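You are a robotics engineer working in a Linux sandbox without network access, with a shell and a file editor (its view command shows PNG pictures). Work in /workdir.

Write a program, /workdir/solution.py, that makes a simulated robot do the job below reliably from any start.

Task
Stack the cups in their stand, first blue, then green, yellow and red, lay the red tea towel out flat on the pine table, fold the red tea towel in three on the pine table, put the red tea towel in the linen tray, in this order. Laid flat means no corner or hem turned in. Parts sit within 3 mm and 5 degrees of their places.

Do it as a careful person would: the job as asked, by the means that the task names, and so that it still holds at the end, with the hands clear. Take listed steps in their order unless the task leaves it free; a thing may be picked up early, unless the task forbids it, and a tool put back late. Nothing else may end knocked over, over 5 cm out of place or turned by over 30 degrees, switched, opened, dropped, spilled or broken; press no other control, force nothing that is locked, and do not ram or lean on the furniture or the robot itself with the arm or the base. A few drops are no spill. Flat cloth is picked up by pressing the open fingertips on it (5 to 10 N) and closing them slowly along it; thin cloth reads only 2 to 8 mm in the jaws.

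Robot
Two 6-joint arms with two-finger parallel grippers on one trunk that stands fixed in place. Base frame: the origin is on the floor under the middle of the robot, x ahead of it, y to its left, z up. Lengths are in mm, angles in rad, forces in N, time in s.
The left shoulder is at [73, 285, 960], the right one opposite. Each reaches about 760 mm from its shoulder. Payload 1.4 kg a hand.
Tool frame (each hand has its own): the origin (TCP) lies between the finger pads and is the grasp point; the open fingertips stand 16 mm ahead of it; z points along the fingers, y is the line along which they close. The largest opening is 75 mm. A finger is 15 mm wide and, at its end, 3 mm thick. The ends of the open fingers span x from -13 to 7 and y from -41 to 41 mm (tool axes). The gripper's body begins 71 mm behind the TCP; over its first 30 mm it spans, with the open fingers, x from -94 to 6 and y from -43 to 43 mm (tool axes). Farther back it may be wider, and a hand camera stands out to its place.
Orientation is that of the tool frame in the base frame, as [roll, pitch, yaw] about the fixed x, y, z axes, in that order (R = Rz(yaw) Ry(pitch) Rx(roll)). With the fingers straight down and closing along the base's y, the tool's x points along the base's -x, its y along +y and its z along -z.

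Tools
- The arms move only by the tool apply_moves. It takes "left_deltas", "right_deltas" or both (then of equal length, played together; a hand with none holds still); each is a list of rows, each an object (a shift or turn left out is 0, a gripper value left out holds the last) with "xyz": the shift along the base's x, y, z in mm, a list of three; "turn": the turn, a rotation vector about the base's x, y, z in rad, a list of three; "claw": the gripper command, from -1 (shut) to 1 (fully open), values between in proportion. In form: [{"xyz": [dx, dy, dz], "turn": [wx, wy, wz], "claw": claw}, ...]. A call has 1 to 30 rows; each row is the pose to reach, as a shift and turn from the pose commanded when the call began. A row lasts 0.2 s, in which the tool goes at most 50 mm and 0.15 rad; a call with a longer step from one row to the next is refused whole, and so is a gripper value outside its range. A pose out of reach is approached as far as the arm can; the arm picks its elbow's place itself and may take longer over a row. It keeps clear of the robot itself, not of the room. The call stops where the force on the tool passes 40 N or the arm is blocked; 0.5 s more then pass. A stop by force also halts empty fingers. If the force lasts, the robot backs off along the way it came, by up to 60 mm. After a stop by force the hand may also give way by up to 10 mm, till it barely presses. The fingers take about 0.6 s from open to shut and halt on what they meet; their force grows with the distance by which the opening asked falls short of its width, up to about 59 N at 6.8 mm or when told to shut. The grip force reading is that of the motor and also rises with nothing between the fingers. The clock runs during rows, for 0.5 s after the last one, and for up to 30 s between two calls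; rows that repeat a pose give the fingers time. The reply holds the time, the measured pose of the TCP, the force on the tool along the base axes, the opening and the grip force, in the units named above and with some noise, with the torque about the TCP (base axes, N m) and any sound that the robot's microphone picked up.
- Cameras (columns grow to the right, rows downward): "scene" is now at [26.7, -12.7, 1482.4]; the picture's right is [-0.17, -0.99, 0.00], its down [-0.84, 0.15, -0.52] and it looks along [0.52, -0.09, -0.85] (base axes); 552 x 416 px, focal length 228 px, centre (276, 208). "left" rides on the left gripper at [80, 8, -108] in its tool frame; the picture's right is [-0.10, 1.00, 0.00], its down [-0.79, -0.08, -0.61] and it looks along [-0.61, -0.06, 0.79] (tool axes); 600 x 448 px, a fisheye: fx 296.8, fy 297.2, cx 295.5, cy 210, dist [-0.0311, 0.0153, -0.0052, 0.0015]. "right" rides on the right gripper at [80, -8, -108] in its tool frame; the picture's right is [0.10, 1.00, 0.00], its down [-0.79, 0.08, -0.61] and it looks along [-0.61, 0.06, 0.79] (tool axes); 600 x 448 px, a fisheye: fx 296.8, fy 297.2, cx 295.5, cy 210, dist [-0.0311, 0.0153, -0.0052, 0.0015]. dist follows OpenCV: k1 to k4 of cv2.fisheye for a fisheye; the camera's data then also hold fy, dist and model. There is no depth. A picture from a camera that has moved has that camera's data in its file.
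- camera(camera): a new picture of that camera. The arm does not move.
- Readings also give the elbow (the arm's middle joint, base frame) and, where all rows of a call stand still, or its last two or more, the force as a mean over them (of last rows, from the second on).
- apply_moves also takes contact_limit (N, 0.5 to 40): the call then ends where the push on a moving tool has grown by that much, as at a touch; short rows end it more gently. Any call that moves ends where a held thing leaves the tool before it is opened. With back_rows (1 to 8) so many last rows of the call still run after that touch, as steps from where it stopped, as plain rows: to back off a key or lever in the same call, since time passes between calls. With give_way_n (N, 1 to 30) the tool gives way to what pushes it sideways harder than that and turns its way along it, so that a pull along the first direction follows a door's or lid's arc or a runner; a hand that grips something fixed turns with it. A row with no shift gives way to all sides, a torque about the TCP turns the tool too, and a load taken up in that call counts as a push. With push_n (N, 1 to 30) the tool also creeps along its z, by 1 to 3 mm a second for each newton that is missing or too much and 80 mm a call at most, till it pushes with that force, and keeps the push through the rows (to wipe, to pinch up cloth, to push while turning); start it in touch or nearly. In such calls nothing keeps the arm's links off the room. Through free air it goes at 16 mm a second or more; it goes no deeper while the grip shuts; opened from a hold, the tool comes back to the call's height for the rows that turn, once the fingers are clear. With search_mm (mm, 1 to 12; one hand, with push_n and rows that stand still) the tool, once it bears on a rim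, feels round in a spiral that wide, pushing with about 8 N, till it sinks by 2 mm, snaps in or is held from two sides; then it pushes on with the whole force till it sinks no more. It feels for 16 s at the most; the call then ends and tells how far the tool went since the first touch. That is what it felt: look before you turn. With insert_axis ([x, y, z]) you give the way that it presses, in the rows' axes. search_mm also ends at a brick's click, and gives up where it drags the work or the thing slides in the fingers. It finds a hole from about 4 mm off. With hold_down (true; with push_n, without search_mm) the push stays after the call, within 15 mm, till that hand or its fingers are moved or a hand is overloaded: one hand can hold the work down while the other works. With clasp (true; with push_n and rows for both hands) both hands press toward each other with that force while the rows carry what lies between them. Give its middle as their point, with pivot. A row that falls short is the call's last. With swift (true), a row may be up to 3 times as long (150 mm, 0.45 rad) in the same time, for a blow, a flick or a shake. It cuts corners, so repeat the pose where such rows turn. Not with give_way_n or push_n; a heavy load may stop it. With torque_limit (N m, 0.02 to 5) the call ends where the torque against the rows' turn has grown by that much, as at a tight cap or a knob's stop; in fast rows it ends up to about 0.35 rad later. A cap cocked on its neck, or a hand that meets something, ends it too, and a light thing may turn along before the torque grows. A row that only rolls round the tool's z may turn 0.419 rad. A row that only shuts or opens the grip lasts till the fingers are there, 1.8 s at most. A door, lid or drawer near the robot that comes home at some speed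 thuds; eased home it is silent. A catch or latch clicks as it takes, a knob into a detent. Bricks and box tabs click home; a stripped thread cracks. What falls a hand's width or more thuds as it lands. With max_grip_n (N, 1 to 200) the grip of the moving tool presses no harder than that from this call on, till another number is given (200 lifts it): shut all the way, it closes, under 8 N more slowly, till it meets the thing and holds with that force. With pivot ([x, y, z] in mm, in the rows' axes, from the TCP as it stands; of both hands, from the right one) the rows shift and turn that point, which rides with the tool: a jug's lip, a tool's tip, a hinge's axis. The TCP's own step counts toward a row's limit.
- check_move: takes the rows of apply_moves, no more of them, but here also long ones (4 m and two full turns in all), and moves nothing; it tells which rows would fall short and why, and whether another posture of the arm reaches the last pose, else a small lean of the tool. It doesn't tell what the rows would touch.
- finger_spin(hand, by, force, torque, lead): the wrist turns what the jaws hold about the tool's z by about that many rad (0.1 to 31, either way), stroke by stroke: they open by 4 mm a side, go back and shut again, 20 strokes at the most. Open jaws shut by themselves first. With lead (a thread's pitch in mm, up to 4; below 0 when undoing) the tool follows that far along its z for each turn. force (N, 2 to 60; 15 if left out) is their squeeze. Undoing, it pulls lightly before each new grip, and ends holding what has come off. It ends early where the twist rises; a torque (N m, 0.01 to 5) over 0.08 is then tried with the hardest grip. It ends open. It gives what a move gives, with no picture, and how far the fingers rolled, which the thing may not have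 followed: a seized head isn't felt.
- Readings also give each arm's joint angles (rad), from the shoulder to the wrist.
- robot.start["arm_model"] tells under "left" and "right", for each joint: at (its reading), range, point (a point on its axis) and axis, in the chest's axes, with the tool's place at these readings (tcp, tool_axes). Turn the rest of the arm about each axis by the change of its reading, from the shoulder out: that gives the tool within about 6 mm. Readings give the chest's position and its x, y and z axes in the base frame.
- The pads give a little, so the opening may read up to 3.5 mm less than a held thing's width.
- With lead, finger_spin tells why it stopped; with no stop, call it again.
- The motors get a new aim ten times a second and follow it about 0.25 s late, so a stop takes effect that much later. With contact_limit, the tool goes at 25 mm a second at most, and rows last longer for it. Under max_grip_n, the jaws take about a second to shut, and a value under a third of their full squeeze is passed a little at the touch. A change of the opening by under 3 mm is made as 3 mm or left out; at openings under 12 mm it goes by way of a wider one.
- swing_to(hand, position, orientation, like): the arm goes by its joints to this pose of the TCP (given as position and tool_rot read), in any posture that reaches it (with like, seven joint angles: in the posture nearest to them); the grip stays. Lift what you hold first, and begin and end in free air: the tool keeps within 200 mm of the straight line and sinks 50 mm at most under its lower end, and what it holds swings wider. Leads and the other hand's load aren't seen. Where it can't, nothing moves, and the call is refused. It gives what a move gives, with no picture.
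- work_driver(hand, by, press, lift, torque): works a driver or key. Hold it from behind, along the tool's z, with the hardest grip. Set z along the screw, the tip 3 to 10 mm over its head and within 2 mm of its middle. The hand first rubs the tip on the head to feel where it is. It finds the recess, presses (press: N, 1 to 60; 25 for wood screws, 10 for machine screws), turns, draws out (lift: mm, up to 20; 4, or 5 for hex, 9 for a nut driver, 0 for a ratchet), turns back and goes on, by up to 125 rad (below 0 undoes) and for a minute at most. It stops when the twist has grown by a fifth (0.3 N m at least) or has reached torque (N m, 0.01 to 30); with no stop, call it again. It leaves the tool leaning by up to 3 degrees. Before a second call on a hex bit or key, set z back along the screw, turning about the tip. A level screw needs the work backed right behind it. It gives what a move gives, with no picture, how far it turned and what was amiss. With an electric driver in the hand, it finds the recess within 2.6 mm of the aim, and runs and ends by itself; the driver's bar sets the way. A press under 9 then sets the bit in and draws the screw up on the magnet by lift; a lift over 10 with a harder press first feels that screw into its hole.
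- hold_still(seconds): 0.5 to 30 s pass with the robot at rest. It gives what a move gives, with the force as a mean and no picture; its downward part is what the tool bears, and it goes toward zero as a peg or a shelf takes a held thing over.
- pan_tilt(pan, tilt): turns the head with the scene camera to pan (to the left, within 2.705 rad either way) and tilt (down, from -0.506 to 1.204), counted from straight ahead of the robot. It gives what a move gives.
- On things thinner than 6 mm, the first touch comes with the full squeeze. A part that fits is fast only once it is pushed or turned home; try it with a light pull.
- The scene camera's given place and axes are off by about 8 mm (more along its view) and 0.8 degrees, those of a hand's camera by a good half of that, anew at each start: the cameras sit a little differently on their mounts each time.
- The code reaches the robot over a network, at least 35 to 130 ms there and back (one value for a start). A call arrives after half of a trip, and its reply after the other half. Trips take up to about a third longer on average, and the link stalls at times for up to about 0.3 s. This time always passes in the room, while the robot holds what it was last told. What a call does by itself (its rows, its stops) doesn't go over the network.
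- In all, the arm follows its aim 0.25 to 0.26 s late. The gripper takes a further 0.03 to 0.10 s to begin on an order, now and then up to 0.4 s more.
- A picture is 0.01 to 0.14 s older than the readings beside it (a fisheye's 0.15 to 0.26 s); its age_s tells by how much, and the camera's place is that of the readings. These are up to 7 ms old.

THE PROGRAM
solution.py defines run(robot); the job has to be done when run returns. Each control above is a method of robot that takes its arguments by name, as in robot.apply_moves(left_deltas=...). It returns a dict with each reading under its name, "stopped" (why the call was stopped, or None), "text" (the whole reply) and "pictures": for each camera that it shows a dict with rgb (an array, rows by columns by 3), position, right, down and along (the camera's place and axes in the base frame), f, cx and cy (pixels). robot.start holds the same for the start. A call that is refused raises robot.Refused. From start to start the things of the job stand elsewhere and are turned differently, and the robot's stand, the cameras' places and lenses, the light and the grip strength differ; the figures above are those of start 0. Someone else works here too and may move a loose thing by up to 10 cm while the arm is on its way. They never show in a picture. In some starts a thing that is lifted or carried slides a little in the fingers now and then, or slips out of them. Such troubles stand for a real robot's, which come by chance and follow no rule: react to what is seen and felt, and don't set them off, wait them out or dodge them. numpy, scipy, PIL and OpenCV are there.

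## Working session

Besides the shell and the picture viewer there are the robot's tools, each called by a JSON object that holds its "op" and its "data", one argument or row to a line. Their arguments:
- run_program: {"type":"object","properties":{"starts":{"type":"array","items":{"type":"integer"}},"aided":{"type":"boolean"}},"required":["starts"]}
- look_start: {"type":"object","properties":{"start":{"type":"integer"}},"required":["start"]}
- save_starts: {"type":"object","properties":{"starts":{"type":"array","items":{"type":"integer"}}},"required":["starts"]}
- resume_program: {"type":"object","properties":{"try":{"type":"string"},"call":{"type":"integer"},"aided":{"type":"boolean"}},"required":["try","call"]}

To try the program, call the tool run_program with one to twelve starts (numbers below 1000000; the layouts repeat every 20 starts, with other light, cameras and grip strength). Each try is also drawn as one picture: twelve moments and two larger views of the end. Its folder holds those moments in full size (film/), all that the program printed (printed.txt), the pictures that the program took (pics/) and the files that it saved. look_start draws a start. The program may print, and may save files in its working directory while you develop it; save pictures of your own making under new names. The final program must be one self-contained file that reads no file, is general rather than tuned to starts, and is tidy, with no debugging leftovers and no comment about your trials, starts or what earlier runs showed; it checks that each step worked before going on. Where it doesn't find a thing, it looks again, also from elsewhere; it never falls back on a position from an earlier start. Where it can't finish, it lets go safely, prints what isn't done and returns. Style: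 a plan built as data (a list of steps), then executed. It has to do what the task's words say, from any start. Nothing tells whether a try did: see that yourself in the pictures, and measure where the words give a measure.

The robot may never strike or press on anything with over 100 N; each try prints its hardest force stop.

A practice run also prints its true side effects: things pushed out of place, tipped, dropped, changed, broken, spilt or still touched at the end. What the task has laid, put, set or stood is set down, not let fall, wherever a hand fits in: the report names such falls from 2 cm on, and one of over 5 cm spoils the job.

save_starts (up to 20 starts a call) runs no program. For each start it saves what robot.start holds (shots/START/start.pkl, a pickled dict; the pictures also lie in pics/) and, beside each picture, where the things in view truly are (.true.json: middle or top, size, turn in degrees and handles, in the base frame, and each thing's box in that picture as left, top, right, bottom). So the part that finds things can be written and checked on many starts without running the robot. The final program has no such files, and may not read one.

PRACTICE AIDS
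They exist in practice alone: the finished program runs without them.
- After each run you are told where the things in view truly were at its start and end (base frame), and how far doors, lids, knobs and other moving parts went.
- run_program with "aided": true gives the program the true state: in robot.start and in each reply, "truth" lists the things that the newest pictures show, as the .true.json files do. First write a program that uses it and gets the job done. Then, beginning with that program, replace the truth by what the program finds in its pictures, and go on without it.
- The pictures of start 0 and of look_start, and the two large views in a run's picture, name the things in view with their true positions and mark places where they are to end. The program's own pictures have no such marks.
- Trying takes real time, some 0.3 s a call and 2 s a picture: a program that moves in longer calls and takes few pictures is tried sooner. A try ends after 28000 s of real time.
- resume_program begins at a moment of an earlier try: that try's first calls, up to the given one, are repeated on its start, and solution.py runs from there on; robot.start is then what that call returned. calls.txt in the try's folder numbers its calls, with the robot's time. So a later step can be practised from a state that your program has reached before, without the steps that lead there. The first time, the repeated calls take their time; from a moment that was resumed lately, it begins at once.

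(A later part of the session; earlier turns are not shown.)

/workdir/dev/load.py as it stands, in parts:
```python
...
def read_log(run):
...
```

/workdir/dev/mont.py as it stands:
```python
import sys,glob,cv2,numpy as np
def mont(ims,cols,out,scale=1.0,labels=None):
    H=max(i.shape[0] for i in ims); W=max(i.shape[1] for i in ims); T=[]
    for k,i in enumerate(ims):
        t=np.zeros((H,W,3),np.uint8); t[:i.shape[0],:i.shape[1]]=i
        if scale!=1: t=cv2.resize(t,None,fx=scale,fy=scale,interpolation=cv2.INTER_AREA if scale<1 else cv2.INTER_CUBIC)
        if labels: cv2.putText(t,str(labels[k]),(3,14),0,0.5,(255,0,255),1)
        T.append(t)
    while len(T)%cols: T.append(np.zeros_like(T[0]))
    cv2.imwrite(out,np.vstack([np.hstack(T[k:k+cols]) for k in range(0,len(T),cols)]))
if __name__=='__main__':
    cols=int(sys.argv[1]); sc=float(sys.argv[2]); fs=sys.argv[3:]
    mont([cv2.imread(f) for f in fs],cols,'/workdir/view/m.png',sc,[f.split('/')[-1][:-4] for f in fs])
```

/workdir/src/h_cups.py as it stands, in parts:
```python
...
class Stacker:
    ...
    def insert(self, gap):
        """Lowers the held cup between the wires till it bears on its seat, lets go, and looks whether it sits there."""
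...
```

```bash
cd /workdir; cat src/b_view.py | sed -n 1,176p; grep -n "" runs/040_start172/trace.txt | cut -c1-200 | awk -F'[: ]' '$2>=170 && $2<=235' | grep -v "fill\|tinge\|standspots"
```

```text
# ---------------------------------------------------------------- pictures

WOOD_CHROMA = np.array([0.215, 0.375])
FINGER_TIP = np.array([5.0, 39.3, 16.0])


def sample(image, pixels, outside=0.0):
    """Bilinear samples of an image at pixel positions of any shape."""
    flat = np.nan_to_num(np.asarray(pixels, np.float32), nan=-9.0).reshape(-1, 2)
    padded = np.resize(flat, (-(-len(flat) // 1024), 1024, 2))
    values = cv2.remap(image, np.clip(padded, -9, 3000), None, cv2.INTER_LINEAR,
                       borderValue=(outside,) * 4)
    return values.reshape(-1, *image.shape[2:])[:len(flat)].reshape(pixels.shape[:-1] + image.shape[2:])


def blur(image, sigma):
    return cv2.GaussianBlur(image, (0, 0), sigma)


def ramp(values, low, high):
    return np.clip((values - low) / (high - low), 0, 1).astype(np.float32)


class View:
    """One picture, with the pose of its camera in the world."""

    def __init__(self, name, picture, arm=None):
        self.name, self.picture = name, picture
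        if arm:
            self.q, self.opening, self.tool, self.read_tool = arm.q, arm.opening, arm.pose, arm.reading
        self.fisheye = picture.get("model") == "fisheye"
        self.focal = np.array([picture["f"], picture.get("fy", picture["f"])], float)
        self.centre = np.array([picture["cx"], picture["cy"]], float)
        u, _, vt = np.linalg.svd(np.array([picture[k] for k in ("right", "down", "along")], float).T)
        self.given = np.array(picture["position"], float), u @ vt
        self.position, self.axes = self.given
        self.rgb = np.asarray(picture["rgb"])
        logs = np.log(blur(self.rgb.astype(np.float32), 0.6) + 8)
        self.light = logs.mean(2)
        self.chroma = np.dstack([logs[..., 0] - logs[..., 1], logs[..., 1] - logs[..., 2]])
        self.derived = {}
        self.clear = self.lens()

    def lens(self):
        """1 where the lens shows anything."""
        rim = 1.045 * self.focal[0] if self.fisheye else np.inf
        return (length(self.pixel_grid() - self.centre) < rim).astype(np.float32)

    def pixel_grid(self):
        return np.dstack(np.meshgrid(*map(np.arange, self.light.shape[::-1]))).astype(np.float32)

    def bent(self, angle):
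        square, k = angle * angle, self.picture["dist"]
        return angle * (1 + square * (k[0] + square * (k[1] + square * (k[2] + square * k[3]))))

    def project(self, points):
        local = (np.asarray(points, float) - self.position) @ self.axes
        if not self.fisheye:
            return self.centre + self.focal * local[..., :2] / np.maximum(local[..., 2:], 1.0)
        radius = length(local[..., :2])[..., None] + 1e-9
        return self.centre + self.focal * self.bent(np.arctan2(radius, local[..., 2:])) * local[..., :2] / radius

    def own_rays(self, pixels):
        """Unit rays through pixels, in the camera's axes."""
        flat = (np.asarray(pixels, float) - self.centre) / self.focal
        depth = np.ones(flat.shape[:-1] + (1,))
        if self.fisheye:
            radius = length(flat)[..., None] + 1e-9
            angle = radius.copy()
            for _ in range(4):
                angle += radius - self.bent(angle)
            flat, depth = flat / radius * np.sin(angle), np.cos(angle)
        return unit(np.concatenate([flat, depth], -1))

    def rays(self, pixels):
        return self.own_rays(pixels) @ self.axes.T

    def on_plane(self, pixels, z):
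        rays = self.rays(pixels)
        return self.position + rays * (z - self.position[2]) / np.minimum(rays[..., 2:], -1e-3)

    def look(self, image, points, outside=0.0):
        return sample(image, self.project(points), outside)

    def sees(self, points):
        return self.look(self.clear, points) > 0.99

    def features(self):
        return np.dstack([0.7 * self.light, 1.5 * self.chroma])

    def normals(self, points, outward):
        """Pixels of outline points and the outline's unit normals there, pointing outward.

        outward holds two world vectors for each point: the tangent, and a way out of the shape."""
        pixels = self.project(points)
        tangent = unit(self.project(points + outward[:, 0]) - pixels)
        normal = np.c_[-tangent[:, 1], tangent[:, 0]]
        away = ((self.project(points + outward[:, 1]) - pixels) * normal).sum(1)
        return pixels, normal * np.where(away < 0, -1, 1)[:, None]

    def cover(self, points, grow=0):
        """Mask of the convex hull of world points."""
        mask = np.zeros(self.light.shape, np.uint8)
        pixels = np.clip(self.project(points.reshape(-1, 3)), -2000, 2000)
        cv2.fillConvexPoly(mask, cv2.convexHull(np.round(pixels * 8).astype(np.int32)), 1, shift=3)
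        return cv2.dilate(mask, np.ones((2 * grow + 1,) * 2, np.uint8)) > 0

    def mask_gripper(self, position, axes):
        """Marks the pixels that this camera's own hand covers."""
        self.clear = self.lens()
        for part in gripper_parts(self.opening)[:5]:
            self.clear[self.cover(position + lattice(part, 15.0) @ axes.T, 3)] = 0


def derived(make):
    """Lets a view keep the last two images that were made from it."""
    @wraps(make)
    def image(view, *options):
        if (make, options) not in view.derived:
            view.derived = dict([*view.derived.items(), ((make, options), make(view, *options).astype(np.float32))][-2:])
        return view.derived[make, options]
    return image


def box(xs, ys, zs):
    return np.array([[x, y, z] for x in xs for y in ys for z in zs], float)


def lattice(corners, step):
    """Points at most a step apart on all lines between the corners of a convex part."""
    lines = [np.linspace(a, b, int(length(a - b) / step) + 2) for a, b in combinations(corners, 2)]
    return np.vstack(lines)


def gripper_parts(opening):
    """Corners of the hand's convex parts in tool axes: fingers, palm, wrist, camera and its stalk."""
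    tip = np.array([[7, 0, 16], [7, 3, 16], [-3, 0, 16], [-3, 3, 16], [8, 0, -8], [7, 9, -8], [-26, 0, -8], [-26, 6, -8]])
    root = np.array([[8, 0, -8], [7, 9, -8], [-26, 0, -8], [-26, 6, -8], [9, 0, -66], [9, 27, -58], [8, 20, -36],
                     [-92, 0, -54], [-92, 24, -54]])
    fingers = [(part + [0, opening / 2, 0]) * [1, side, 1] for part in (tip, root) for side in (1, -1)]
    return fingers + [box((6, -94), (-45, 45), (-66, -88)), box((-14, -128), (-45, 45), (-140, -215)),
                      box((-14, -93), (-32, 32), (-85, -140)),
                      np.array([[x, y, z] for x, z in ((91, -107), (102, -123), (84, -140), (68, -119)) for y in (-22, 22)]),
                      box((-14, 75), (-12, 12), (-121, -129))]


def strongest_step(profiles, offsets, sharpness=0.3):
    """Where each sampled profile of edge strength peaks, and how strongly."""
    index = (profiles * np.exp(-sharpness * (offsets / offsets[-1]) ** 2)).argmax(1)
    inside = (index > 0) & (index < len(offsets) - 1)
    return offsets[index], profiles[np.arange(len(index)), index] * inside


def finger_tip_pixels(views):
    """Pixels of the open fingertips, from pictures with differing backgrounds; None if unclear."""
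    view = views[0]
    light = np.max([np.log(blur(v.rgb.astype(np.float32), 0.7).max(2) + 8) for v in views], 0)
    position, axes = view.tool
    shifts = np.dstack(np.meshgrid(*[np.arange(-14, 14.1, 0.5)] * 2)).reshape(-1, 1, 2)
    found = []
    for side in (1, -1):
        outline = np.array([[-9, -1.2, 0], [0, -1.2, 0], [0, 1.2, 0], [-2, 7.5, -17]]) * [1, side, 1]
        tip = FINGER_TIP * [1, side, 1]
        corners = view.project(position + (tip + outline) @ axes.T)
        points, normals = [], []
        for a, b, count in zip(corners, corners[1:], (10, 8, 10)):
            points += [a + (b - a) * t for t in np.linspace(0.15, 0.85, count)]
            normals += [unit([b[1] - a[1], a[0] - b[0]]) * side] * count
        points, normals = np.array(points) + shifts, 1.5 * np.array(normals)
        score = np.clip(sample(light, points + normals) - sample(light, points - normals), -0.2, 1.5).mean(1)
        if score.max() < 0.15:
            return None
        found.append(view.project(position + axes @ tip) + shifts[score.argmax(), 0])
    return np.array(found)
134:171 295s LOOKOUT [627.8 -92.1 919.9]
135:173 301s held 0.93 [45.8  0.  27.9] [ 0.4 -1.2 -0. ] 1
136:173 301s both  [ 596.2 -410.6  913.8] y139 t1.0 m0.93 [ 596.2 -410.6  913.8] y139 t1.0 m0.93 [ 594.7 -411.1  740. ] y48 t0.0 m0.00 [ 601.9 -413.8  740. ] y138 t0.0 m0.33 [-7.2 -2.8  0. ]
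138:174 301s side yellow [ 596.2 -410.6  913.8] y139 t1.0 m0.00 [ 596.4 -414.   919.7] y139 t4.5 m1.00 [ 598.  -410.3  785. ] y138 t0.0 m0.00 [ 598.6 -411.3  785.7] y138 t0.3 m0.83 [-0.9  0.   0.8] [2
139:176 305s lower 123.0 [-0.2  1.8  0.5] [1.5 0.  0.1]
140:177 306s lower 99.0 [-1.   1.1  0.2] [ 0.3 -0.3  0.4]
141:179 306s side yellow [ 598.7 -412.4  839.2] y138 t0.2 m0.00 [ 599.6 -415.3  842.2] y138 t0.6 m0.91 [ 598.7 -411.   785. ] y138 t0.0 m0.00 [ 598.8 -412.5  788.2] y138 t0.3 m0.91 [-0.3 -0.   3.3] [0
142:182 310s lower 94.0 [ 1.7  0.7 -2.3] [ 2.5  1.  -1. ]
143:183 311s lower 85.0 [-0.9 -0.7  0.8] [-0.4 -0.1  0.2]
144:184 311s side yellow [ 600.  -411.2  829.2] y138 t0.5 m0.00 [ 600.4 -411.5  831.4] y138 t0.7 m0.94 [ 598.9 -411.1  785. ] y138 t0.0 m0.00 [ 599.6 -412.9  789.5] y138 t0.2 m0.81 [-1.1 -0.   4.6] [ 
145:186 313s side yellow [ 598.9 -411.1  827.3] y138 t0.0 m0.00 [ 599.9 -411.8  830.5] y138 t1.7 m0.93 [ 598.9 -411.1  785. ] y138 t0.0 m0.00 [ 599.5 -413.1  788.5] y138 t0.4 m0.87 [-1.  -0.   3.7] [-
146:189 316s side yellow [ 598.9 -411.1  827.3] y138 t0.0 m0.00 [ 601.  -419.5  830. ] y138 t1.4 m0.94 [ 598.9 -411.1  785. ] y138 t0.0 m0.00 [ 599.1 -412.5  787.5] y138 t0.2 m0.97 [-0.3 -0.   2.7] [-
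147:189 316s see yellow [ 598.9 -411.1  824. ] y138 t0.0 m0.00 [ 601.  -413.1  825.1] y138 t5.7 m0.58 [-2.8  0.1  1.1]
148:190 317s DONE stack the yellow cup
152:192 323s ADVANCE red 1 []
153:194 327s see red [ 242.  -418.7  747.1] y-36 t8.5 m0.84 [ 247.  -414.4  754.9] y-37 t18.7 m0.81 True
154:196 330s SLIP the hand was stopped over the red cup
155:216 350s cup_at red [ 235.  -424.2  740. ] 0.84 [0.69, 0.72, 0.96, 1.0]
156:216 350s cup_at red [ 235.  -424.2  740. ] 0.81 [0.71, 0.75, 0.77, 0.95]
157:216 350s cup_at red [ 235.  -424.2  740. ] 0.69 [0.54, 0.57, 0.59, 0.84]
158:216 350s cup_at red [ 235.  -424.2  740. ] 0.69 [0.54, 0.59, 0.61, 0.82]
159:216 350s cup_at red [ 235.  -424.2  740. ] 0.83 [0.65, 0.72, 0.75, 1.0]
160:216 350s cup_at red [ 235.  -424.2  740. ] 0.84 [0.72, 0.78, 0.99, 1.0]
161:216 350s cup_at red [ 235.  -424.2  740. ] 0.85 [0.73, 0.99, 1.0, 1.0]
163:216 350s stand_at [ 587.  -404.1  740. ] [ 595.7 -408.9  740.7] y-0 t0.0 m0.95 [ 596.3 -409.9  741.2] y0 t0.0 m0.98 [ 594.8 -409.6  741. ] y-0 t0.0 m0.88 [ 592.7 -402.4  740.7] y-0 t0.0 m0.27 [ 58
165:216 350s found red [ 243.2 -419.6  747.2] y-36 t10.7 m0.84 True
166:216 350s STOCK [ 598.9 -411.1  740. ] y48 t0.0 m0.00 ['blue', 'green', 'yellow']
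170:217 350s ADVANCE red 1 []
171:219 358s see red [ 243.2 -419.6  747.2] y-36 t10.7 m0.84 [ 246.6 -415.1  754.2] y-37 t18.5 m0.76 True
172:221 360s SLIP the hand was stopped over the red cup
```

```bash
cd /workdir; cat runs/040_start160/trace.txt | cut -c1-200 | awk '$1<=135' | grep -v " fill\|tinge\|standspots\| side "; cat dev/load.py; cat dev/state.py; cat dev/pics.py
```

```text
29 28s AGREE 0.95 0.76 0.81
29 28s cup_at blue [ 335.2 -224.   740. ] 0.94 [0.79, 0.95, 0.97, 0.98, 0.98, 0.98, 1.0, 1.0, 1.0]
29 28s cup_at green [ 368.  -435.9  740. ] 0.95 [0.92, 0.94, 0.96, 0.98, 0.98, 1.0, 1.0]
29 28s cup_at yellow [ 555.5 -295.2  740. ] 0.77 [0.61, 0.71, 0.75, 0.78, 0.79, 0.82, 0.88, 0.89, 0.89, 0.89, 0.92, 0.93]
29 28s cup_at yellow [ 555.5 -295.2  740. ] 0.61 [0.52, 0.57, 0.57, 0.58, 0.65, 0.67, 0.68, 0.75, 0.82, 0.87, 0.89, 0.9]
29 28s cup_at yellow [ 555.5 -295.2  740. ] 0.71 [0.62, 0.63, 0.66, 0.67, 0.68, 0.78, 0.82, 0.84, 0.86, 0.87, 0.9, 0.92]
29 28s cup_at yellow [ 555.5 -295.2  740. ] 0.78 [0.66, 0.73, 0.78, 0.79, 0.81, 0.81, 0.84, 0.85, 0.86, 0.87, 0.88, 0.91]
29 28s cup_at yellow [ 555.5 -295.2  740. ] 0.74 [0.57, 0.62, 0.63, 0.65, 0.65, 0.68, 0.7, 0.74, 0.78, 0.79, 0.84, 0.85]
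29 28s cup_at yellow [ 555.5 -295.2  740. ] 0.58 [0.54, 0.54, 0.58, 0.61, 0.61, 0.62, 0.65, 0.65, 0.65, 0.65, 0.67, 0.73]
29 28s cup_at yellow [ 555.5 -295.2  740. ] 0.52 [0.38, 0.43, 0.45, 0.5, 0.52, 0.53, 0.57, 0.59, 0.65, 0.91, 0.93, 0.94]
29 28s cup_at yellow [ 555.5 -295.2  740. ] 0.74 [0.65, 0.69, 0.69, 0.71, 0.75, 0.77, 0.79, 0.81, 0.81, 0.83, 0.88, 0.94]
29 28s cup_at yellow [ 555.5 -295.2  740. ] 0.42 [0.29, 0.38, 0.38, 0.38, 0.41, 0.42, 0.45, 0.47, 0.52, 0.59, 0.98, 0.98]
29 28s cup_at yellow [ 555.5 -295.2  740. ] 0.37 [0.23, 0.28, 0.34, 0.35, 0.36, 0.38, 0.43, 0.85, 0.98, 1.0, 1.0, 1.0]
29 28s cup_at yellow [ 555.5 -295.2  740. ] 0.33 [0.19, 0.2, 0.22, 0.29, 0.3, 0.32, 0.58, 0.79, 0.83, 0.85, 0.9, 0.94]
29 28s cup_at yellow [ 555.5 -295.2  740. ] 0.57 [0.54, 0.54, 0.56, 0.58, 0.6, 0.6, 0.65, 0.75, 0.77, 0.79, 0.81, 1.0]
29 28s cup_at yellow [ 555.5 -295.2  740. ] 0.54 [0.44, 0.48, 0.52, 0.54, 0.54, 0.6, 0.71, 0.73, 0.85, 0.88, 0.88, 1.0]
29 28s cup_at yellow [ 555.5 -295.2  740. ] 0.59 [0.48, 0.5, 0.54, 0.58, 0.62, 0.69, 0.71, 0.81, 0.83, 0.85, 0.86, 0.88]
29 28s cup_at yellow [ 555.5 -295.2  740. ] 0.76 [0.71, 0.71, 0.73, 0.73, 0.77, 0.77, 0.81, 0.83, 0.85, 0.9, 0.94, 0.98]
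29 28s cup_at yellow [ 555.5 -295.2  740. ] 0.74 [0.5, 0.71, 0.73, 0.75, 0.77, 0.79, 0.85, 0.85, 0.96, 0.98, 0.98, 1.0]
29 28s cup_at yellow [ 555.5 -295.2  740. ] 0.54 [0.42, 0.48, 0.54, 0.54, 0.56, 0.59, 0.6, 0.62, 0.66, 0.67, 0.67, 0.72]
29 28s cup_at yellow [ 555.5 -295.2  740. ] 0.57 [0.52, 0.54, 0.58, 0.6, 0.6, 0.6, 0.69, 0.72, 0.78, 0.8, 0.82, 0.86]
29 28s cup_at yellow [ 555.5 -295.2  740. ] 0.59 [0.42, 0.51, 0.56, 0.63, 0.64, 0.69, 0.72, 0.75, 0.8, 0.83, 0.85, 0.86]
29 28s cup_at yellow [ 555.5 -295.2  740. ] 0.35 [0.2, 0.31, 0.35, 0.38, 0.41, 0.48, 0.56, 0.74, 0.75, 0.76, 0.78, 0.81]
29 28s cup_at red [ 488.2 -475.5  740. ] 0.96 [0.98, 0.99, 1.0, 1.0, 1.0, 1.0, 1.0, 1.0]
29 28s stand_at [ 654.2 -489.8  740. ] [ 663.9 -491.2  739.1] y-0 t0.0 m0.90 [ 660.7 -488.8  738.4] y-0 t0.0 m0.74 [ 662.4 -492.3  739. ] y-0 t0.0 m0.92 [ 659.5 -492.9  738.1] y0 t0.0 m0.93 [ 652.2 -4
29 28s found blue [ 336.2 -225.4  740.8] y86 t2.7 m0.94 True
29 28s found green [ 367.5 -435.3  745.7] y-178 t1.5 m0.95 True
29 28s found yellow [ 551.8 -300.5  742.6] y-50 t7.1 m0.77 False
29 28s found red [ 497.3 -481.2  742.8] y-154 t3.6 m0.96 True
29 28s STOCK [ 660.7 -492.3  739. ] y36 t0.0 m0.90 []
29 28s DONE find the things on the table
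30 28s ADVANCE blue 1 ['yellow']
32 59s see yellow [ 551.8 -300.5  742.6] y-50 t7.1 m0.77 [ 564.8 -296.3  734.9] y-50 t3.2 m0.83 True
34 66s see yellow [ 566.  -296.8  734.8] y-50 t0.0 m0.83 [ 552.1 -315.8  734.7] y-50 t2.7 m0.07 True
34 66s SLIP the yellow cup is not where it was
55 92s cup_at blue [ 335.2 -224.   740. ] 0.92 [0.8, 0.98, 0.99, 1.0, 1.0, 1.0, 1.0]
55 92s cup_at green [ 368.  -435.9  740. ] 0.93 [0.94, 0.97, 0.98, 1.0, 1.0]
55 92s cup_at yellow [ 555.5 -295.2  740. ] 0.77 [0.78, 0.8, 0.8, 0.81, 0.83, 0.89]
55 92s cup_at yellow [ 555.5 -295.2  740. ] 0.6 [0.55, 0.57, 0.61, 0.63, 0.66, 0.78]
55 92s cup_at yellow [ 555.5 -295.2  740. ] 0.75 [0.74, 0.76, 0.78, 0.8, 0.86, 0.88]
55 92s cup_at yellow [ 555.5 -295.2  740. ] 0.79 [0.78, 0.78, 0.83, 0.83, 0.85, 0.89]
55 92s cup_at yellow [ 555.5 -295.2  740. ] 0.72 [0.63, 0.64, 0.7, 0.73, 0.8, 0.88]
55 92s cup_at yellow [ 555.5 -295.2  740. ] 0.63 [0.6, 0.62, 0.63, 0.66, 0.69, 0.7]
55 92s cup_at yellow [ 555.5 -295.2  740. ] 0.53 [0.46, 0.53, 0.57, 0.6, 0.68, 0.81]
55 92s cup_at yellow [ 555.5 -295.2  740. ] 0.72 [0.65, 0.69, 0.69, 0.79, 0.83, 0.88]
55 92s cup_at yellow [ 555.5 -295.2  740. ] 0.35 [0.31, 0.37, 0.39, 0.41, 0.42, 0.44]
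55 92s cup_at yellow [ 555.5 -295.2  740. ] 0.32 [0.22, 0.29, 0.33, 0.38, 0.46, 1.0]
55 92s cup_at yellow [ 555.5 -295.2  740. ] 0.31 [0.21, 0.26, 0.28, 0.29, 0.58, 0.83]
55 92s cup_at yellow [ 555.5 -295.2  740. ] 0.58 [0.56, 0.58, 0.6, 0.65, 0.65, 0.83]
55 92s cup_at yellow [ 555.5 -295.2  740. ] 0.52 [0.46, 0.5, 0.54, 0.58, 0.62, 0.81]
55 92s cup_at yellow [ 555.5 -295.2  740. ] 0.59 [0.44, 0.58, 0.62, 0.75, 0.79, 0.81]
55 92s cup_at yellow [ 555.5 -295.2  740. ] 0.77 [0.71, 0.75, 0.77, 0.83, 0.9, 0.92]
55 92s cup_at yellow [ 555.5 -295.2  740. ] 0.72 [0.54, 0.75, 0.75, 0.77, 0.9, 0.96]
55 92s cup_at yellow [ 555.5 -295.2  740. ] 0.52 [0.4, 0.5, 0.54, 0.6, 0.65, 0.7]
55 92s cup_at yellow [ 555.5 -295.2  740. ] 0.56 [0.52, 0.56, 0.6, 0.6, 0.71, 0.84]
55 92s cup_at yellow [ 555.5 -295.2  740. ] 0.54 [0.52, 0.52, 0.54, 0.63, 0.68, 0.82]
55 92s cup_at yellow [ 555.5 -295.2  740. ] 0.31 [0.26, 0.27, 0.33, 0.43, 0.54, 0.78]
55 92s cup_at red [ 488.2 -475.5  740. ] 0.9 [0.99, 1.0, 1.0, 1.0]
55 92s stand_at [ 654.2 -486.8  740. ] [ 665.6 -489.2  737. ] y-0 t0.0 m0.90 [ 661.  -490.3  739. ] y0 t0.0 m0.90 [ 657.1 -493.3  740.8] y0 t0.0 m0.78 [ 652.1 -494.   741.3] y0 t0.0 m0.96 [ 658.7 -490
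55 92s found blue [ 335.9 -225.7  739.7] y86 t2.2 m0.92 True
55 92s found green [ 366.2 -434.9  744.4] y-180 t2.3 m0.93 True
55 92s found yellow [ 551.9 -300.6  742.1] y-50 t7.4 m0.77 False
55 92s found red [ 495.  -481.4  741.6] y-154 t3.5 m0.90 True
55 92s STOCK [ 660.7 -492.3  739. ] y36 t0.0 m0.90 []
56 92s ADVANCE blue 1 ['yellow']
58 104s see yellow [ 551.9 -300.6  742.1] y-50 t7.4 m0.77 [ 563.2 -294.8  736.9] y-50 t4.5 m0.82 True
60 111s see yellow [ 564.8 -295.7  736.8] y-50 t0.0 m0.82 [ 582.9 -280.2  736.8] y-50 t2.5 m0.07 False
60 111s SLIP the yellow cup is not where it was
81 138s cup_at blue [ 335.2 -224.   740. ] 0.91 [0.79, 0.98, 0.98, 0.99, 0.99, 0.99, 1.0]
81 138s cup_at green [ 368.  -435.9  740. ] 0.93 [0.94, 0.96, 0.98, 0.99, 1.0]
81 138s cup_at yellow [ 555.5 -295.2  740. ] 0.8 [0.78, 0.78, 0.81, 0.89, 0.9, 0.92]
81 138s cup_at yellow [ 555.5 -295.2  740. ] 0.6 [0.57, 0.57, 0.62, 0.64, 0.75, 0.88]
81 138s cup_at yellow [ 555.5 -295.2  740. ] 0.73 [0.62, 0.7, 0.72, 0.82, 0.89, 0.91]
81 138s cup_at yellow [ 555.5 -295.2  740. ] 0.81 [0.8, 0.8, 0.81, 0.9, 0.9, 0.91]
81 138s cup_at yellow [ 555.5 -295.2  740. ] 0.74 [0.68, 0.69, 0.7, 0.79, 0.84, 0.85]
81 138s cup_at yellow [ 555.5 -295.2  740. ] 0.65 [0.57, 0.57, 0.61, 0.64, 0.65, 0.83]
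81 138s cup_at yellow [ 555.5 -295.2  740. ] 0.51 [0.42, 0.51, 0.52, 0.56, 0.63, 0.91]
81 138s cup_at red [ 488.2 -475.5  740. ] 0.9 [0.99, 1.0, 1.0, 1.0]
81 138s stand_at [ 654.2 -486.8  740. ] [ 664.9 -491.1  737.2] y-0 t0.0 m0.92 [ 661.  -489.1  738.7] y0 t0.0 m0.86 [ 656.7 -493.8  740.9] y-0 t0.0 m0.82 [ 651.  -499.1  743.1] y0 t0.0 m0.92 [ 657.9 -4
81 138s found blue [ 335.6 -225.6  739.5] y86 t2.6 m0.91 True
81 138s found green [ 366.4 -434.4  744.1] y-178 t2.3 m0.93 True
81 138s found yellow [ 552.7 -300.   741.3] y-50 t7.4 m0.80 False
81 138s found red [ 494.7 -481.   741.9] y-154 t3.8 m0.90 True
81 138s STOCK [ 660.7 -492.3  739. ] y36 t0.0 m0.90 []
82 138s ADVANCE blue 1 ['yellow']
84 148s see yellow [ 552.7 -300.   741.3] y-50 t7.4 m0.80 [ 559.4 -294.7  734.6] y-50 t4.8 m0.83 True
86 155s see yellow [ 561.2 -295.5  734.5] y-50 t0.0 m0.83 [ 553.1 -305.5  734.3] y-50 t2.1 m0.07 True
86 155s SLIP the yellow cup is not where it was
106 180s cup_at blue [ 335.2 -224.   740. ] 0.91 [0.78, 0.97, 0.97, 0.98, 0.98, 1.0, 1.0]
106 180s cup_at green [ 368.  -435.9  740. ] 0.94 [0.94, 0.97, 0.99, 0.99, 1.0]
106 180s cup_at yellow [ 555.5 -295.2  740. ] 0.8 [0.75, 0.76, 0.88, 0.88, 0.92, 0.92]
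106 180s cup_at yellow [ 555.5 -295.2  740. ] 0.6 [0.57, 0.58, 0.59, 0.68, 0.71, 0.9]
106 180s cup_at yellow [ 555.5 -295.2  740. ] 0.74 [0.62, 0.77, 0.78, 0.79, 0.89, 0.9]
106 180s cup_at yellow [ 555.5 -295.2  740. ] 0.81 [0.73, 0.76, 0.87, 0.91, 0.92, 0.95]
106 180s cup_at yellow [ 555.5 -295.2  740. ] 0.72 [0.63, 0.67, 0.67, 0.76, 0.82, 0.85]
106 180s cup_at yellow [ 555.5 -295.2  740. ] 0.6 [0.55, 0.59, 0.59, 0.65, 0.66, 0.7]
106 180s cup_at yellow [ 555.5 -295.2  740. ] 0.53 [0.43, 0.51, 0.53, 0.57, 0.69, 0.92]
106 180s cup_at yellow [ 555.5 -295.2  740. ] 0.73 [0.62, 0.69, 0.69, 0.81, 0.88, 0.9]
106 180s cup_at yellow [ 555.5 -295.2  740. ] 0.36 [0.34, 0.36, 0.36, 0.42, 0.44, 0.64]
106 180s cup_at yellow [ 555.5 -295.2  740. ] 0.33 [0.27, 0.27, 0.28, 0.39, 0.42, 1.0]
106 180s cup_at yellow [ 555.5 -295.2  740. ] 0.3 [0.19, 0.21, 0.29, 0.31, 0.58, 0.92]
106 180s cup_at yellow [ 555.5 -295.2  740. ] 0.56 [0.52, 0.56, 0.65, 0.65, 0.67, 0.83]
106 180s cup_at yellow [ 555.5 -295.2  740. ] 0.55 [0.44, 0.48, 0.62, 0.65, 0.69, 0.9]
106 180s cup_at yellow [ 555.5 -295.2  740. ] 0.63 [0.52, 0.65, 0.71, 0.73, 0.83, 0.92]
106 180s cup_at yellow [ 555.5 -295.2  740. ] 0.73 [0.69, 0.71, 0.73, 0.79, 0.88, 0.94]
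106 180s cup_at yellow [ 555.5 -295.2  740. ] 0.73 [0.52, 0.69, 0.73, 0.83, 0.9, 0.96]
106 180s cup_at yellow [ 555.5 -295.2  740. ] 0.51 [0.44, 0.52, 0.54, 0.56, 0.62, 0.68]
106 180s cup_at yellow [ 555.5 -295.2  740. ] 0.57 [0.56, 0.56, 0.6, 0.62, 0.69, 0.82]
106 180s cup_at yellow [ 555.5 -295.2  740. ] 0.54 [0.45, 0.52, 0.58, 0.61, 0.62, 0.78]
106 180s cup_at yellow [ 555.5 -295.2  740. ] 0.34 [0.26, 0.32, 0.38, 0.39, 0.42, 0.72]
106 180s cup_at red [ 488.2 -475.5  740. ] 0.89 [0.98, 0.99, 0.99, 1.0]
106 180s stand_at [ 654.2 -486.8  740. ] [ 665.6 -487.9  737.2] y-0 t0.0 m0.90 [ 660.7 -491.2  738.6] y0 t0.0 m0.90 [ 659.2 -493.2  740.5] y0 t0.0 m0.96 [ 650.4 -499.   743.1] y0 t0.0 m0.91 [ 659.6 -4
106 180s found blue [ 335.8 -225.2  739.9] y86 t2.4 m0.91 True
106 180s found green [ 366.6 -434.8  744. ] y-178 t2.4 m0.94 True
106 180s found yellow [ 552.6 -299.7  741.4] y-52 t7.4 m0.80 False
106 180s found red [ 495.  -481.9  741.9] y-154 t3.3 m0.89 True
106 180s STOCK [ 660.7 -492.3  739. ] y36 t0.0 m0.90 []
107 180s ADVANCE blue 1 ['yellow']
109 192s see yellow [ 552.6 -299.7  741.4] y-52 t7.4 m0.80 [ 553.4 -292.6  733.9] y-51 t7.6 m0.82 True
111 195s see yellow [ 553.4 -292.6  733.9] y-51 t7.6 m0.82 [ 571.2 -289.   729.8] y-51 t10.9 m0.57 True
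112 198s [stopped] stopped in row 6 (right hand): the force on the tool passed its limit at 40 N (the readings are from after the stop); the commanded pose is now the me
113 198s SLIP the hand was stopped over the yellow cup
133 222s cup_at blue [ 335.2 -224.   740. ] 0.91 [0.77, 0.98, 0.98, 1.0, 1.0, 1.0, 1.0]
133 222s cup_at green [ 368.  -435.9  740. ] 0.94 [0.94, 0.98, 0.98, 0.99, 1.0]
133 222s cup_at yellow [ 559.5 -291.2  740. ] 0.84 [0.79, 0.85, 0.88, 0.9, 0.92, 0.97]
133 222s cup_at yellow [ 559.5 -291.2  740. ] 0.63 [0.52, 0.61, 0.66, 0.72, 0.72, 0.98]
133 222s cup_at yellow [ 559.5 -291.2  740. ] 0.73 [0.66, 0.77, 0.77, 0.82, 0.91, 0.92]
133 222s cup_at yellow [ 559.5 -291.2  740. ] 0.84 [0.82, 0.84, 0.85, 0.92, 0.94, 0.95]
133 222s cup_at yellow [ 559.5 -291.2  740. ] 0.76 [0.62, 0.63, 0.74, 0.77, 0.87, 0.94]
133 222s cup_at yellow [ 559.5 -291.2  740. ] 0.62 [0.62, 0.63, 0.64, 0.66, 0.7, 0.75]
133 222s cup_at yellow [ 559.5 -291.2  740. ] 0.57 [0.5, 0.53, 0.58, 0.62, 0.71, 0.96]
133 222s cup_at red [ 488.2 -475.5  740. ] 0.9 [0.99, 1.0, 1.0, 1.0]
133 222s stand_at [ 654.2 -486.8  740. ] [ 664.2 -491.4  737.8] y-0 t0.0 m0.92 [ 660.6 -489.5  738.6] y0 t0.0 m0.90 [ 659.1 -491.7  740.3] y-0 t0.0 m0.89 [ 663.5 -491.4  741.3] y-0 t0.0 m0.93
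133 222s found blue [ 336.  -225.4  739.7] y86 t2.6 m0.91 True
133 222s found green [ 367.1 -434.   743.9] y-178 t2.4 m0.94 True
133 222s found yellow [ 556.8 -294.6  741.1] y-162 t7.1 m0.84 False
133 222s found red [ 495.  -480.8  741.7] y-154 t3.7 m0.90 True
133 222s STOCK [ 660.7 -492.3  739. ] y36 t0.0 m0.90 []
134 222s ADVANCE blue 1 ['yellow']
import glob,sys
sys.path.insert(0,'/workdir/dev')
for _f in sorted(glob.glob('/workdir/src/*.py')): exec(compile(open(_f).read(),_f,'exec'))
import pickle,json,time
from mont import mont
np.set_printoptions(precision=2,suppress=True,linewidth=200)
def read_pose(r,h): return np.array(r[h+'_position'],float),Rotation.from_euler('xyz',r[h+'_tool_rot']).as_matrix()
def dots(im,px,col=(255,255,0),s=1,o=(0,0),r=1):
    for u in (np.asarray(px).reshape(-1,2)-o+.5)*s-.5:
        if np.all(np.abs(u)<5000): cv2.circle(im,tuple(np.round(u*8).astype(int)),int(r*8),col,-1,cv2.LINE_AA,3)
def crop(v,c,w,s):
    x,y=np.clip(np.round(c),0,[599,447]).astype(int); im=cv2.copyMakeBorder(v.rgb[...,::-1],w,w+60,w,w+60,0)[y:y+2*w,x:x+2*w]
    return cv2.resize(im,None,fx=s,fy=s,interpolation=cv2.INTER_CUBIC),(x-w,y-w)
TR=[]; LOUD=[False]
def trace(*a):
    TR.append(a)
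    if LOUD[0]: print(*[('%s y%.0f t%.1f m%.2f'%(x.position.round(1),np.degrees(x.yaw),np.degrees(x.tilt),x.match) if isinstance(x,Body) else x) for x in a if not isinstance(x,View)])
def read_log(run):
    import os
    if os.path.exists('/workdir/runs/%s/log.pkl'%run): return pickle.load(open('/workdir/runs/%s/log.pkl'%run,'rb'))
    f=open('/workdir/runs/%s/log.pk2'%run,'rb'); log=[]
    while True:
        try: e=pickle.load(f)
        except Exception: return log
        if e[0]>len(log): log=log+[None]*(e[0]-len(log))
        log.append(e[1:])
def load_views(run,upto=None):
    """all pictures of a logged run as uncalibrated Views (with .truth, .idx)"""
    log=read_log(run); V=[]; arms=None
    for i,e in enumerate(log):
        if e is None: continue
        n,kw,r=e
        if arms is None: cal=Calibration(); arms={h:Arm(h,r,cal) for h in HANDS}
        if 'left_position' in r:
            for h in HANDS:
                a=arms[h]
                for row in kw.get(h+'_deltas',[]): a.drag(inverse(h,a.aim[0]+row['xyz'],rot(row['turn'])@a.aim[1])[0],JOINT_FRICTION[0])
                if kw.get(h+'_deltas'): a.aim=(a.aim[0]+row['xyz'],rot(row['turn'])@a.aim[1])
                a.read(r)
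                if n=='swing_to' and kw['hand']==h: a.aim=a.reading
            last=r
        for name,p in r.get('pictures',{}).items():
            if upto is not None and i not in upto: continue
            v=View(name,p,arms.get(name))
            v.truth=r.get('truth'); v.idx=i; v.last=last; V.append(v)
    return log,V
def truth_of(V,name):
    for v in V:
        t=[t for t in v.truth or [] if name in t['name']]
        if t: return t
def cal_views(run,upto=None):
    log,V=load_views(run,upto); cal=Calibration(); c,t=pickle.load(open('/workdir/runs/%s/cal2.pkl'%run,'rb')); cal.__dict__.update(c)
    for v in V: cal.finish(v)
    return log,{v.idx:v for v in V},cal,Slab(**t)
import sys; sys.path.insert(0,'/workdir/dev')
from load import *
def _unplain(x):
    if isinstance(x,tuple) and len(x)==2 and isinstance(x[0],str) and x[0] in('Body','Slab','Cup'): return globals()[x[0]](**x[1])
    if isinstance(x,dict): return {k:_unplain(v) for k,v in x.items()}
    return x
def worker_at(run,call):
    class R: start=pickle.load(open('/workdir/shots/0/start.pkl','rb'))
    w=Worker(R); st=pickle.load(open('/workdir/runs/%s/states.pkl'%run,'rb'))[call]
    w.rig.calibration.__dict__.update(st['cal'])
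    for h in HANDS: w.arms[h].__dict__.update(st['arms'][h])
    room=_unplain(st['room']); w.room=Room(room['table']); w.room.__dict__.update(room); w.room.heap[st['heap'][:2]]=st['heap'][2]
    return w
# pics.py cols scale RUN_startN:first-last ... : raw pictures
import sys; sys.path.insert(0,'/workdir/dev')
from load import *
ims=[];lab=[]
for a in sys.argv[3:]:
    run,calls=a.split(':'); S=set()
    for c in calls.split(','):
        c=[int(x) for x in c.split('-')]; S|=set(range(c[0],c[-1]+1))
    log,V=load_views(run,S)
    for v in V: ims.append(cv2.resize(v.rgb[...,::-1],(600,448))); lab.append('%s %d %s'%(run[-3:],v.idx,v.name))
mont(ims,int(sys.argv[1]),'/workdir/view/m.png',float(sys.argv[2]),lab)
```

```bash
cd /workdir; python3 dev/pics.py 3 0.7 040_start160:32,34,109,111 040_start172:194,219; python3 - <<'E'
import sys; sys.path.insert(0,'/workdir/dev')
from load import *
for run,name,calls in(('040_start160','cup',(30,34)),('040_start172','cup',(192,194,197,219))):
    log=read_log(run)
    for c in calls:
        r=log[c][2]; print(run,c,log[c][0],[(t['name'],t['centre'],t['yaw'],t['tilt']) for t in r.get('truth') or [] if 'cup' in t['name'] or 'board' in t['name']])
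log=read_log('040_start172')
for c in (195,196): print(log[c][0],log[c][2]['text'][:1200])
E
```

```text
040_start160 30 camera [('wire cup stand', [656.0, -487.0, 815.0], 39.0, 0), ('stacking cup', [338.0, -213.0, 763.0], 86.0, 0), ('stacking cup', [354.0, -429.0, 771.0], -179.0, 0), ('stacking cup', [563.0, -304.0, 763.0], -60.0, 0), ('stacking cup', [480.0, -477.0, 771.0], -153.0, 0), ('draining board', [419.0, -491.0, 744.0], -99.0, 0)]
040_start160 34 camera [('wire cup stand', [656.0, -487.0, 815.0], 39.0, 0), ('stacking cup', [338.0, -213.0, 763.0], 86.0, 0), ('stacking cup', [354.0, -429.0, 771.0], -179.0, 0), ('stacking cup', [563.0, -304.0, 763.0], -60.0, 0), ('stacking cup', [480.0, -477.0, 771.0], -153.0, 0), ('draining board', [419.0, -491.0, 744.0], -99.0, 0)]
040_start172 192 camera [('wire cup stand', [597.0, -408.0, 815.0], -135.0, 0), ('stacking cup', [591.0, -401.0, 769.0], 133.0, 0), ('stacking cup', [590.0, -402.0, 808.0], 137.0, 0), ('stacking cup', [590.0, -402.0, 847.0], 138.0, 0), ('stacking cup', [252.0, -424.0, 772.0], -39.0, 20), ('draining board', [344.0, -424.0, 744.0], -90.0, 0)]
040_start172 194 camera [('wire cup stand', [597.0, -408.0, 815.0], -135.0, 0), ('stacking cup', [591.0, -401.0, 769.0], 133.0, 0), ('stacking cup', [590.0, -402.0, 808.0], 137.0, 0), ('stacking cup', [590.0, -402.0, 847.0], 138.0, 0), ('stacking cup', [252.0, -424.0, 772.0], -39.0, 20), ('draining board', [344.0, -424.0, 744.0], -90.0, 0)]
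040_start172 197 apply_moves [('wire cup stand', [597.0, -408.0, 815.0], -135.0, 0), ('stacking cup', [591.0, -401.0, 769.0], 133.0, 0), ('stacking cup', [590.0, -402.0, 808.0], 137.0, 0), ('stacking cup', [590.0, -402.0, 847.0], 138.0, 0), ('stacking cup', [252.0, -424.0, 772.0], -39.0, 20), ('draining board', [344.0, -424.0, 744.0], -90.0, 0)]
040_start172 219 camera [('wire cup stand', [597.0, -408.0, 815.0], -135.0, 0), ('stacking cup', [591.0, -401.0, 769.0], 133.0, 0), ('stacking cup', [590.0, -402.0, 808.0], 137.0, 0), ('stacking cup', [590.0, -402.0, 847.0], 138.0, 0), ('stacking cup', [252.0, -424.0, 772.0], -39.0, 20), ('draining board', [344.0, -424.0, 744.0], -90.0, 0)]
apply_moves clock: 328.7
left_position: [253.4, 455.5, 976.7]
left_tool_rot: [-3.14, 0.269, -2.449]
left_contact_force: [1.0, 0.4, 1.0]
left_wrist_torque: [0.01, -0.02, -0.06]
left_opening: 74.6
left_grip_force: 0.1
left_joint angles: [-0.679, -0.173, 0.0, 1.984, 1.061, 1.573, 0.014]
left_elbow: [39.9, 284.0, 1219.9]
right_position: [238.6, -414.3, 818.7]
right_tool_rot: [2.878, 0.059, 1.827]
right_contact_force: [2.2, -1.2, 0.2]
right_wrist_torque: [-0.01, 0.0, -0.03]
right_opening: 74.6
right_grip_force: 0.0
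right_joint angles: [-0.829, -0.017, 0.0, 2.566, 0.415, 1.367, 0.497]
right_elbow: [70.0, -310.9, 1224.0]
right hand out of reach, approached as far as the arm can: row 5 (row 5: the arm would meet the robot's body; short by 19.0 mm and 0.035 rad)
right joints allow a turn about the tool's z of: [0.0, -2.443]
chest position: [-0.0, 0.0, 960.0]
chest axes: [[1.0, 0.0, 0.0], [0.0, 1.0, 0.0], [0.0, 0.0, 1.0]]
head pan, tilt: [-0.002, 1.019]
swing_to clock: 329.6
left_position: [253.3, 455.5, 976.7]
left_tool_rot: [-3.14, 0.269, -2.449]
left_contact_force: [2.1, 0.8, 0.5]
left_wrist_torque: [0.03, -0.02, -0.02]
left_opening: 74.6
left_grip_force: 0.1
left_joint angles: [-0.679, -0.173, 0.0, 1.984, 1.061, 1.573, 0.014]
left_elbow: [39.9, 284.0, 1219.9]
right_position: [238.6, -414.1, 818.7]
right_tool_rot: [2.878, 0.059, 1.827]
right_contact_force: [0.7, -0.1, 0.1]
right_wrist_torque: [-0.02, -0.03, 0.0]
right_opening: 74.6
right_grip_force: 0.1
right_joint angles: [-0.827, -0.017, 0.0, 2.566, 0.417, 1.367, 0.497]
right_elbow: [70.0, -310.9, 1224.0]
chest position: [-0.0, 0.0, 960.0]
chest axes: [[1.0, 0.0, 0.0], [0.0, 1.0, 0.0], [0.0, 0.0, 1.0]]
head pan, tilt: [-0.002, 1.019]
```

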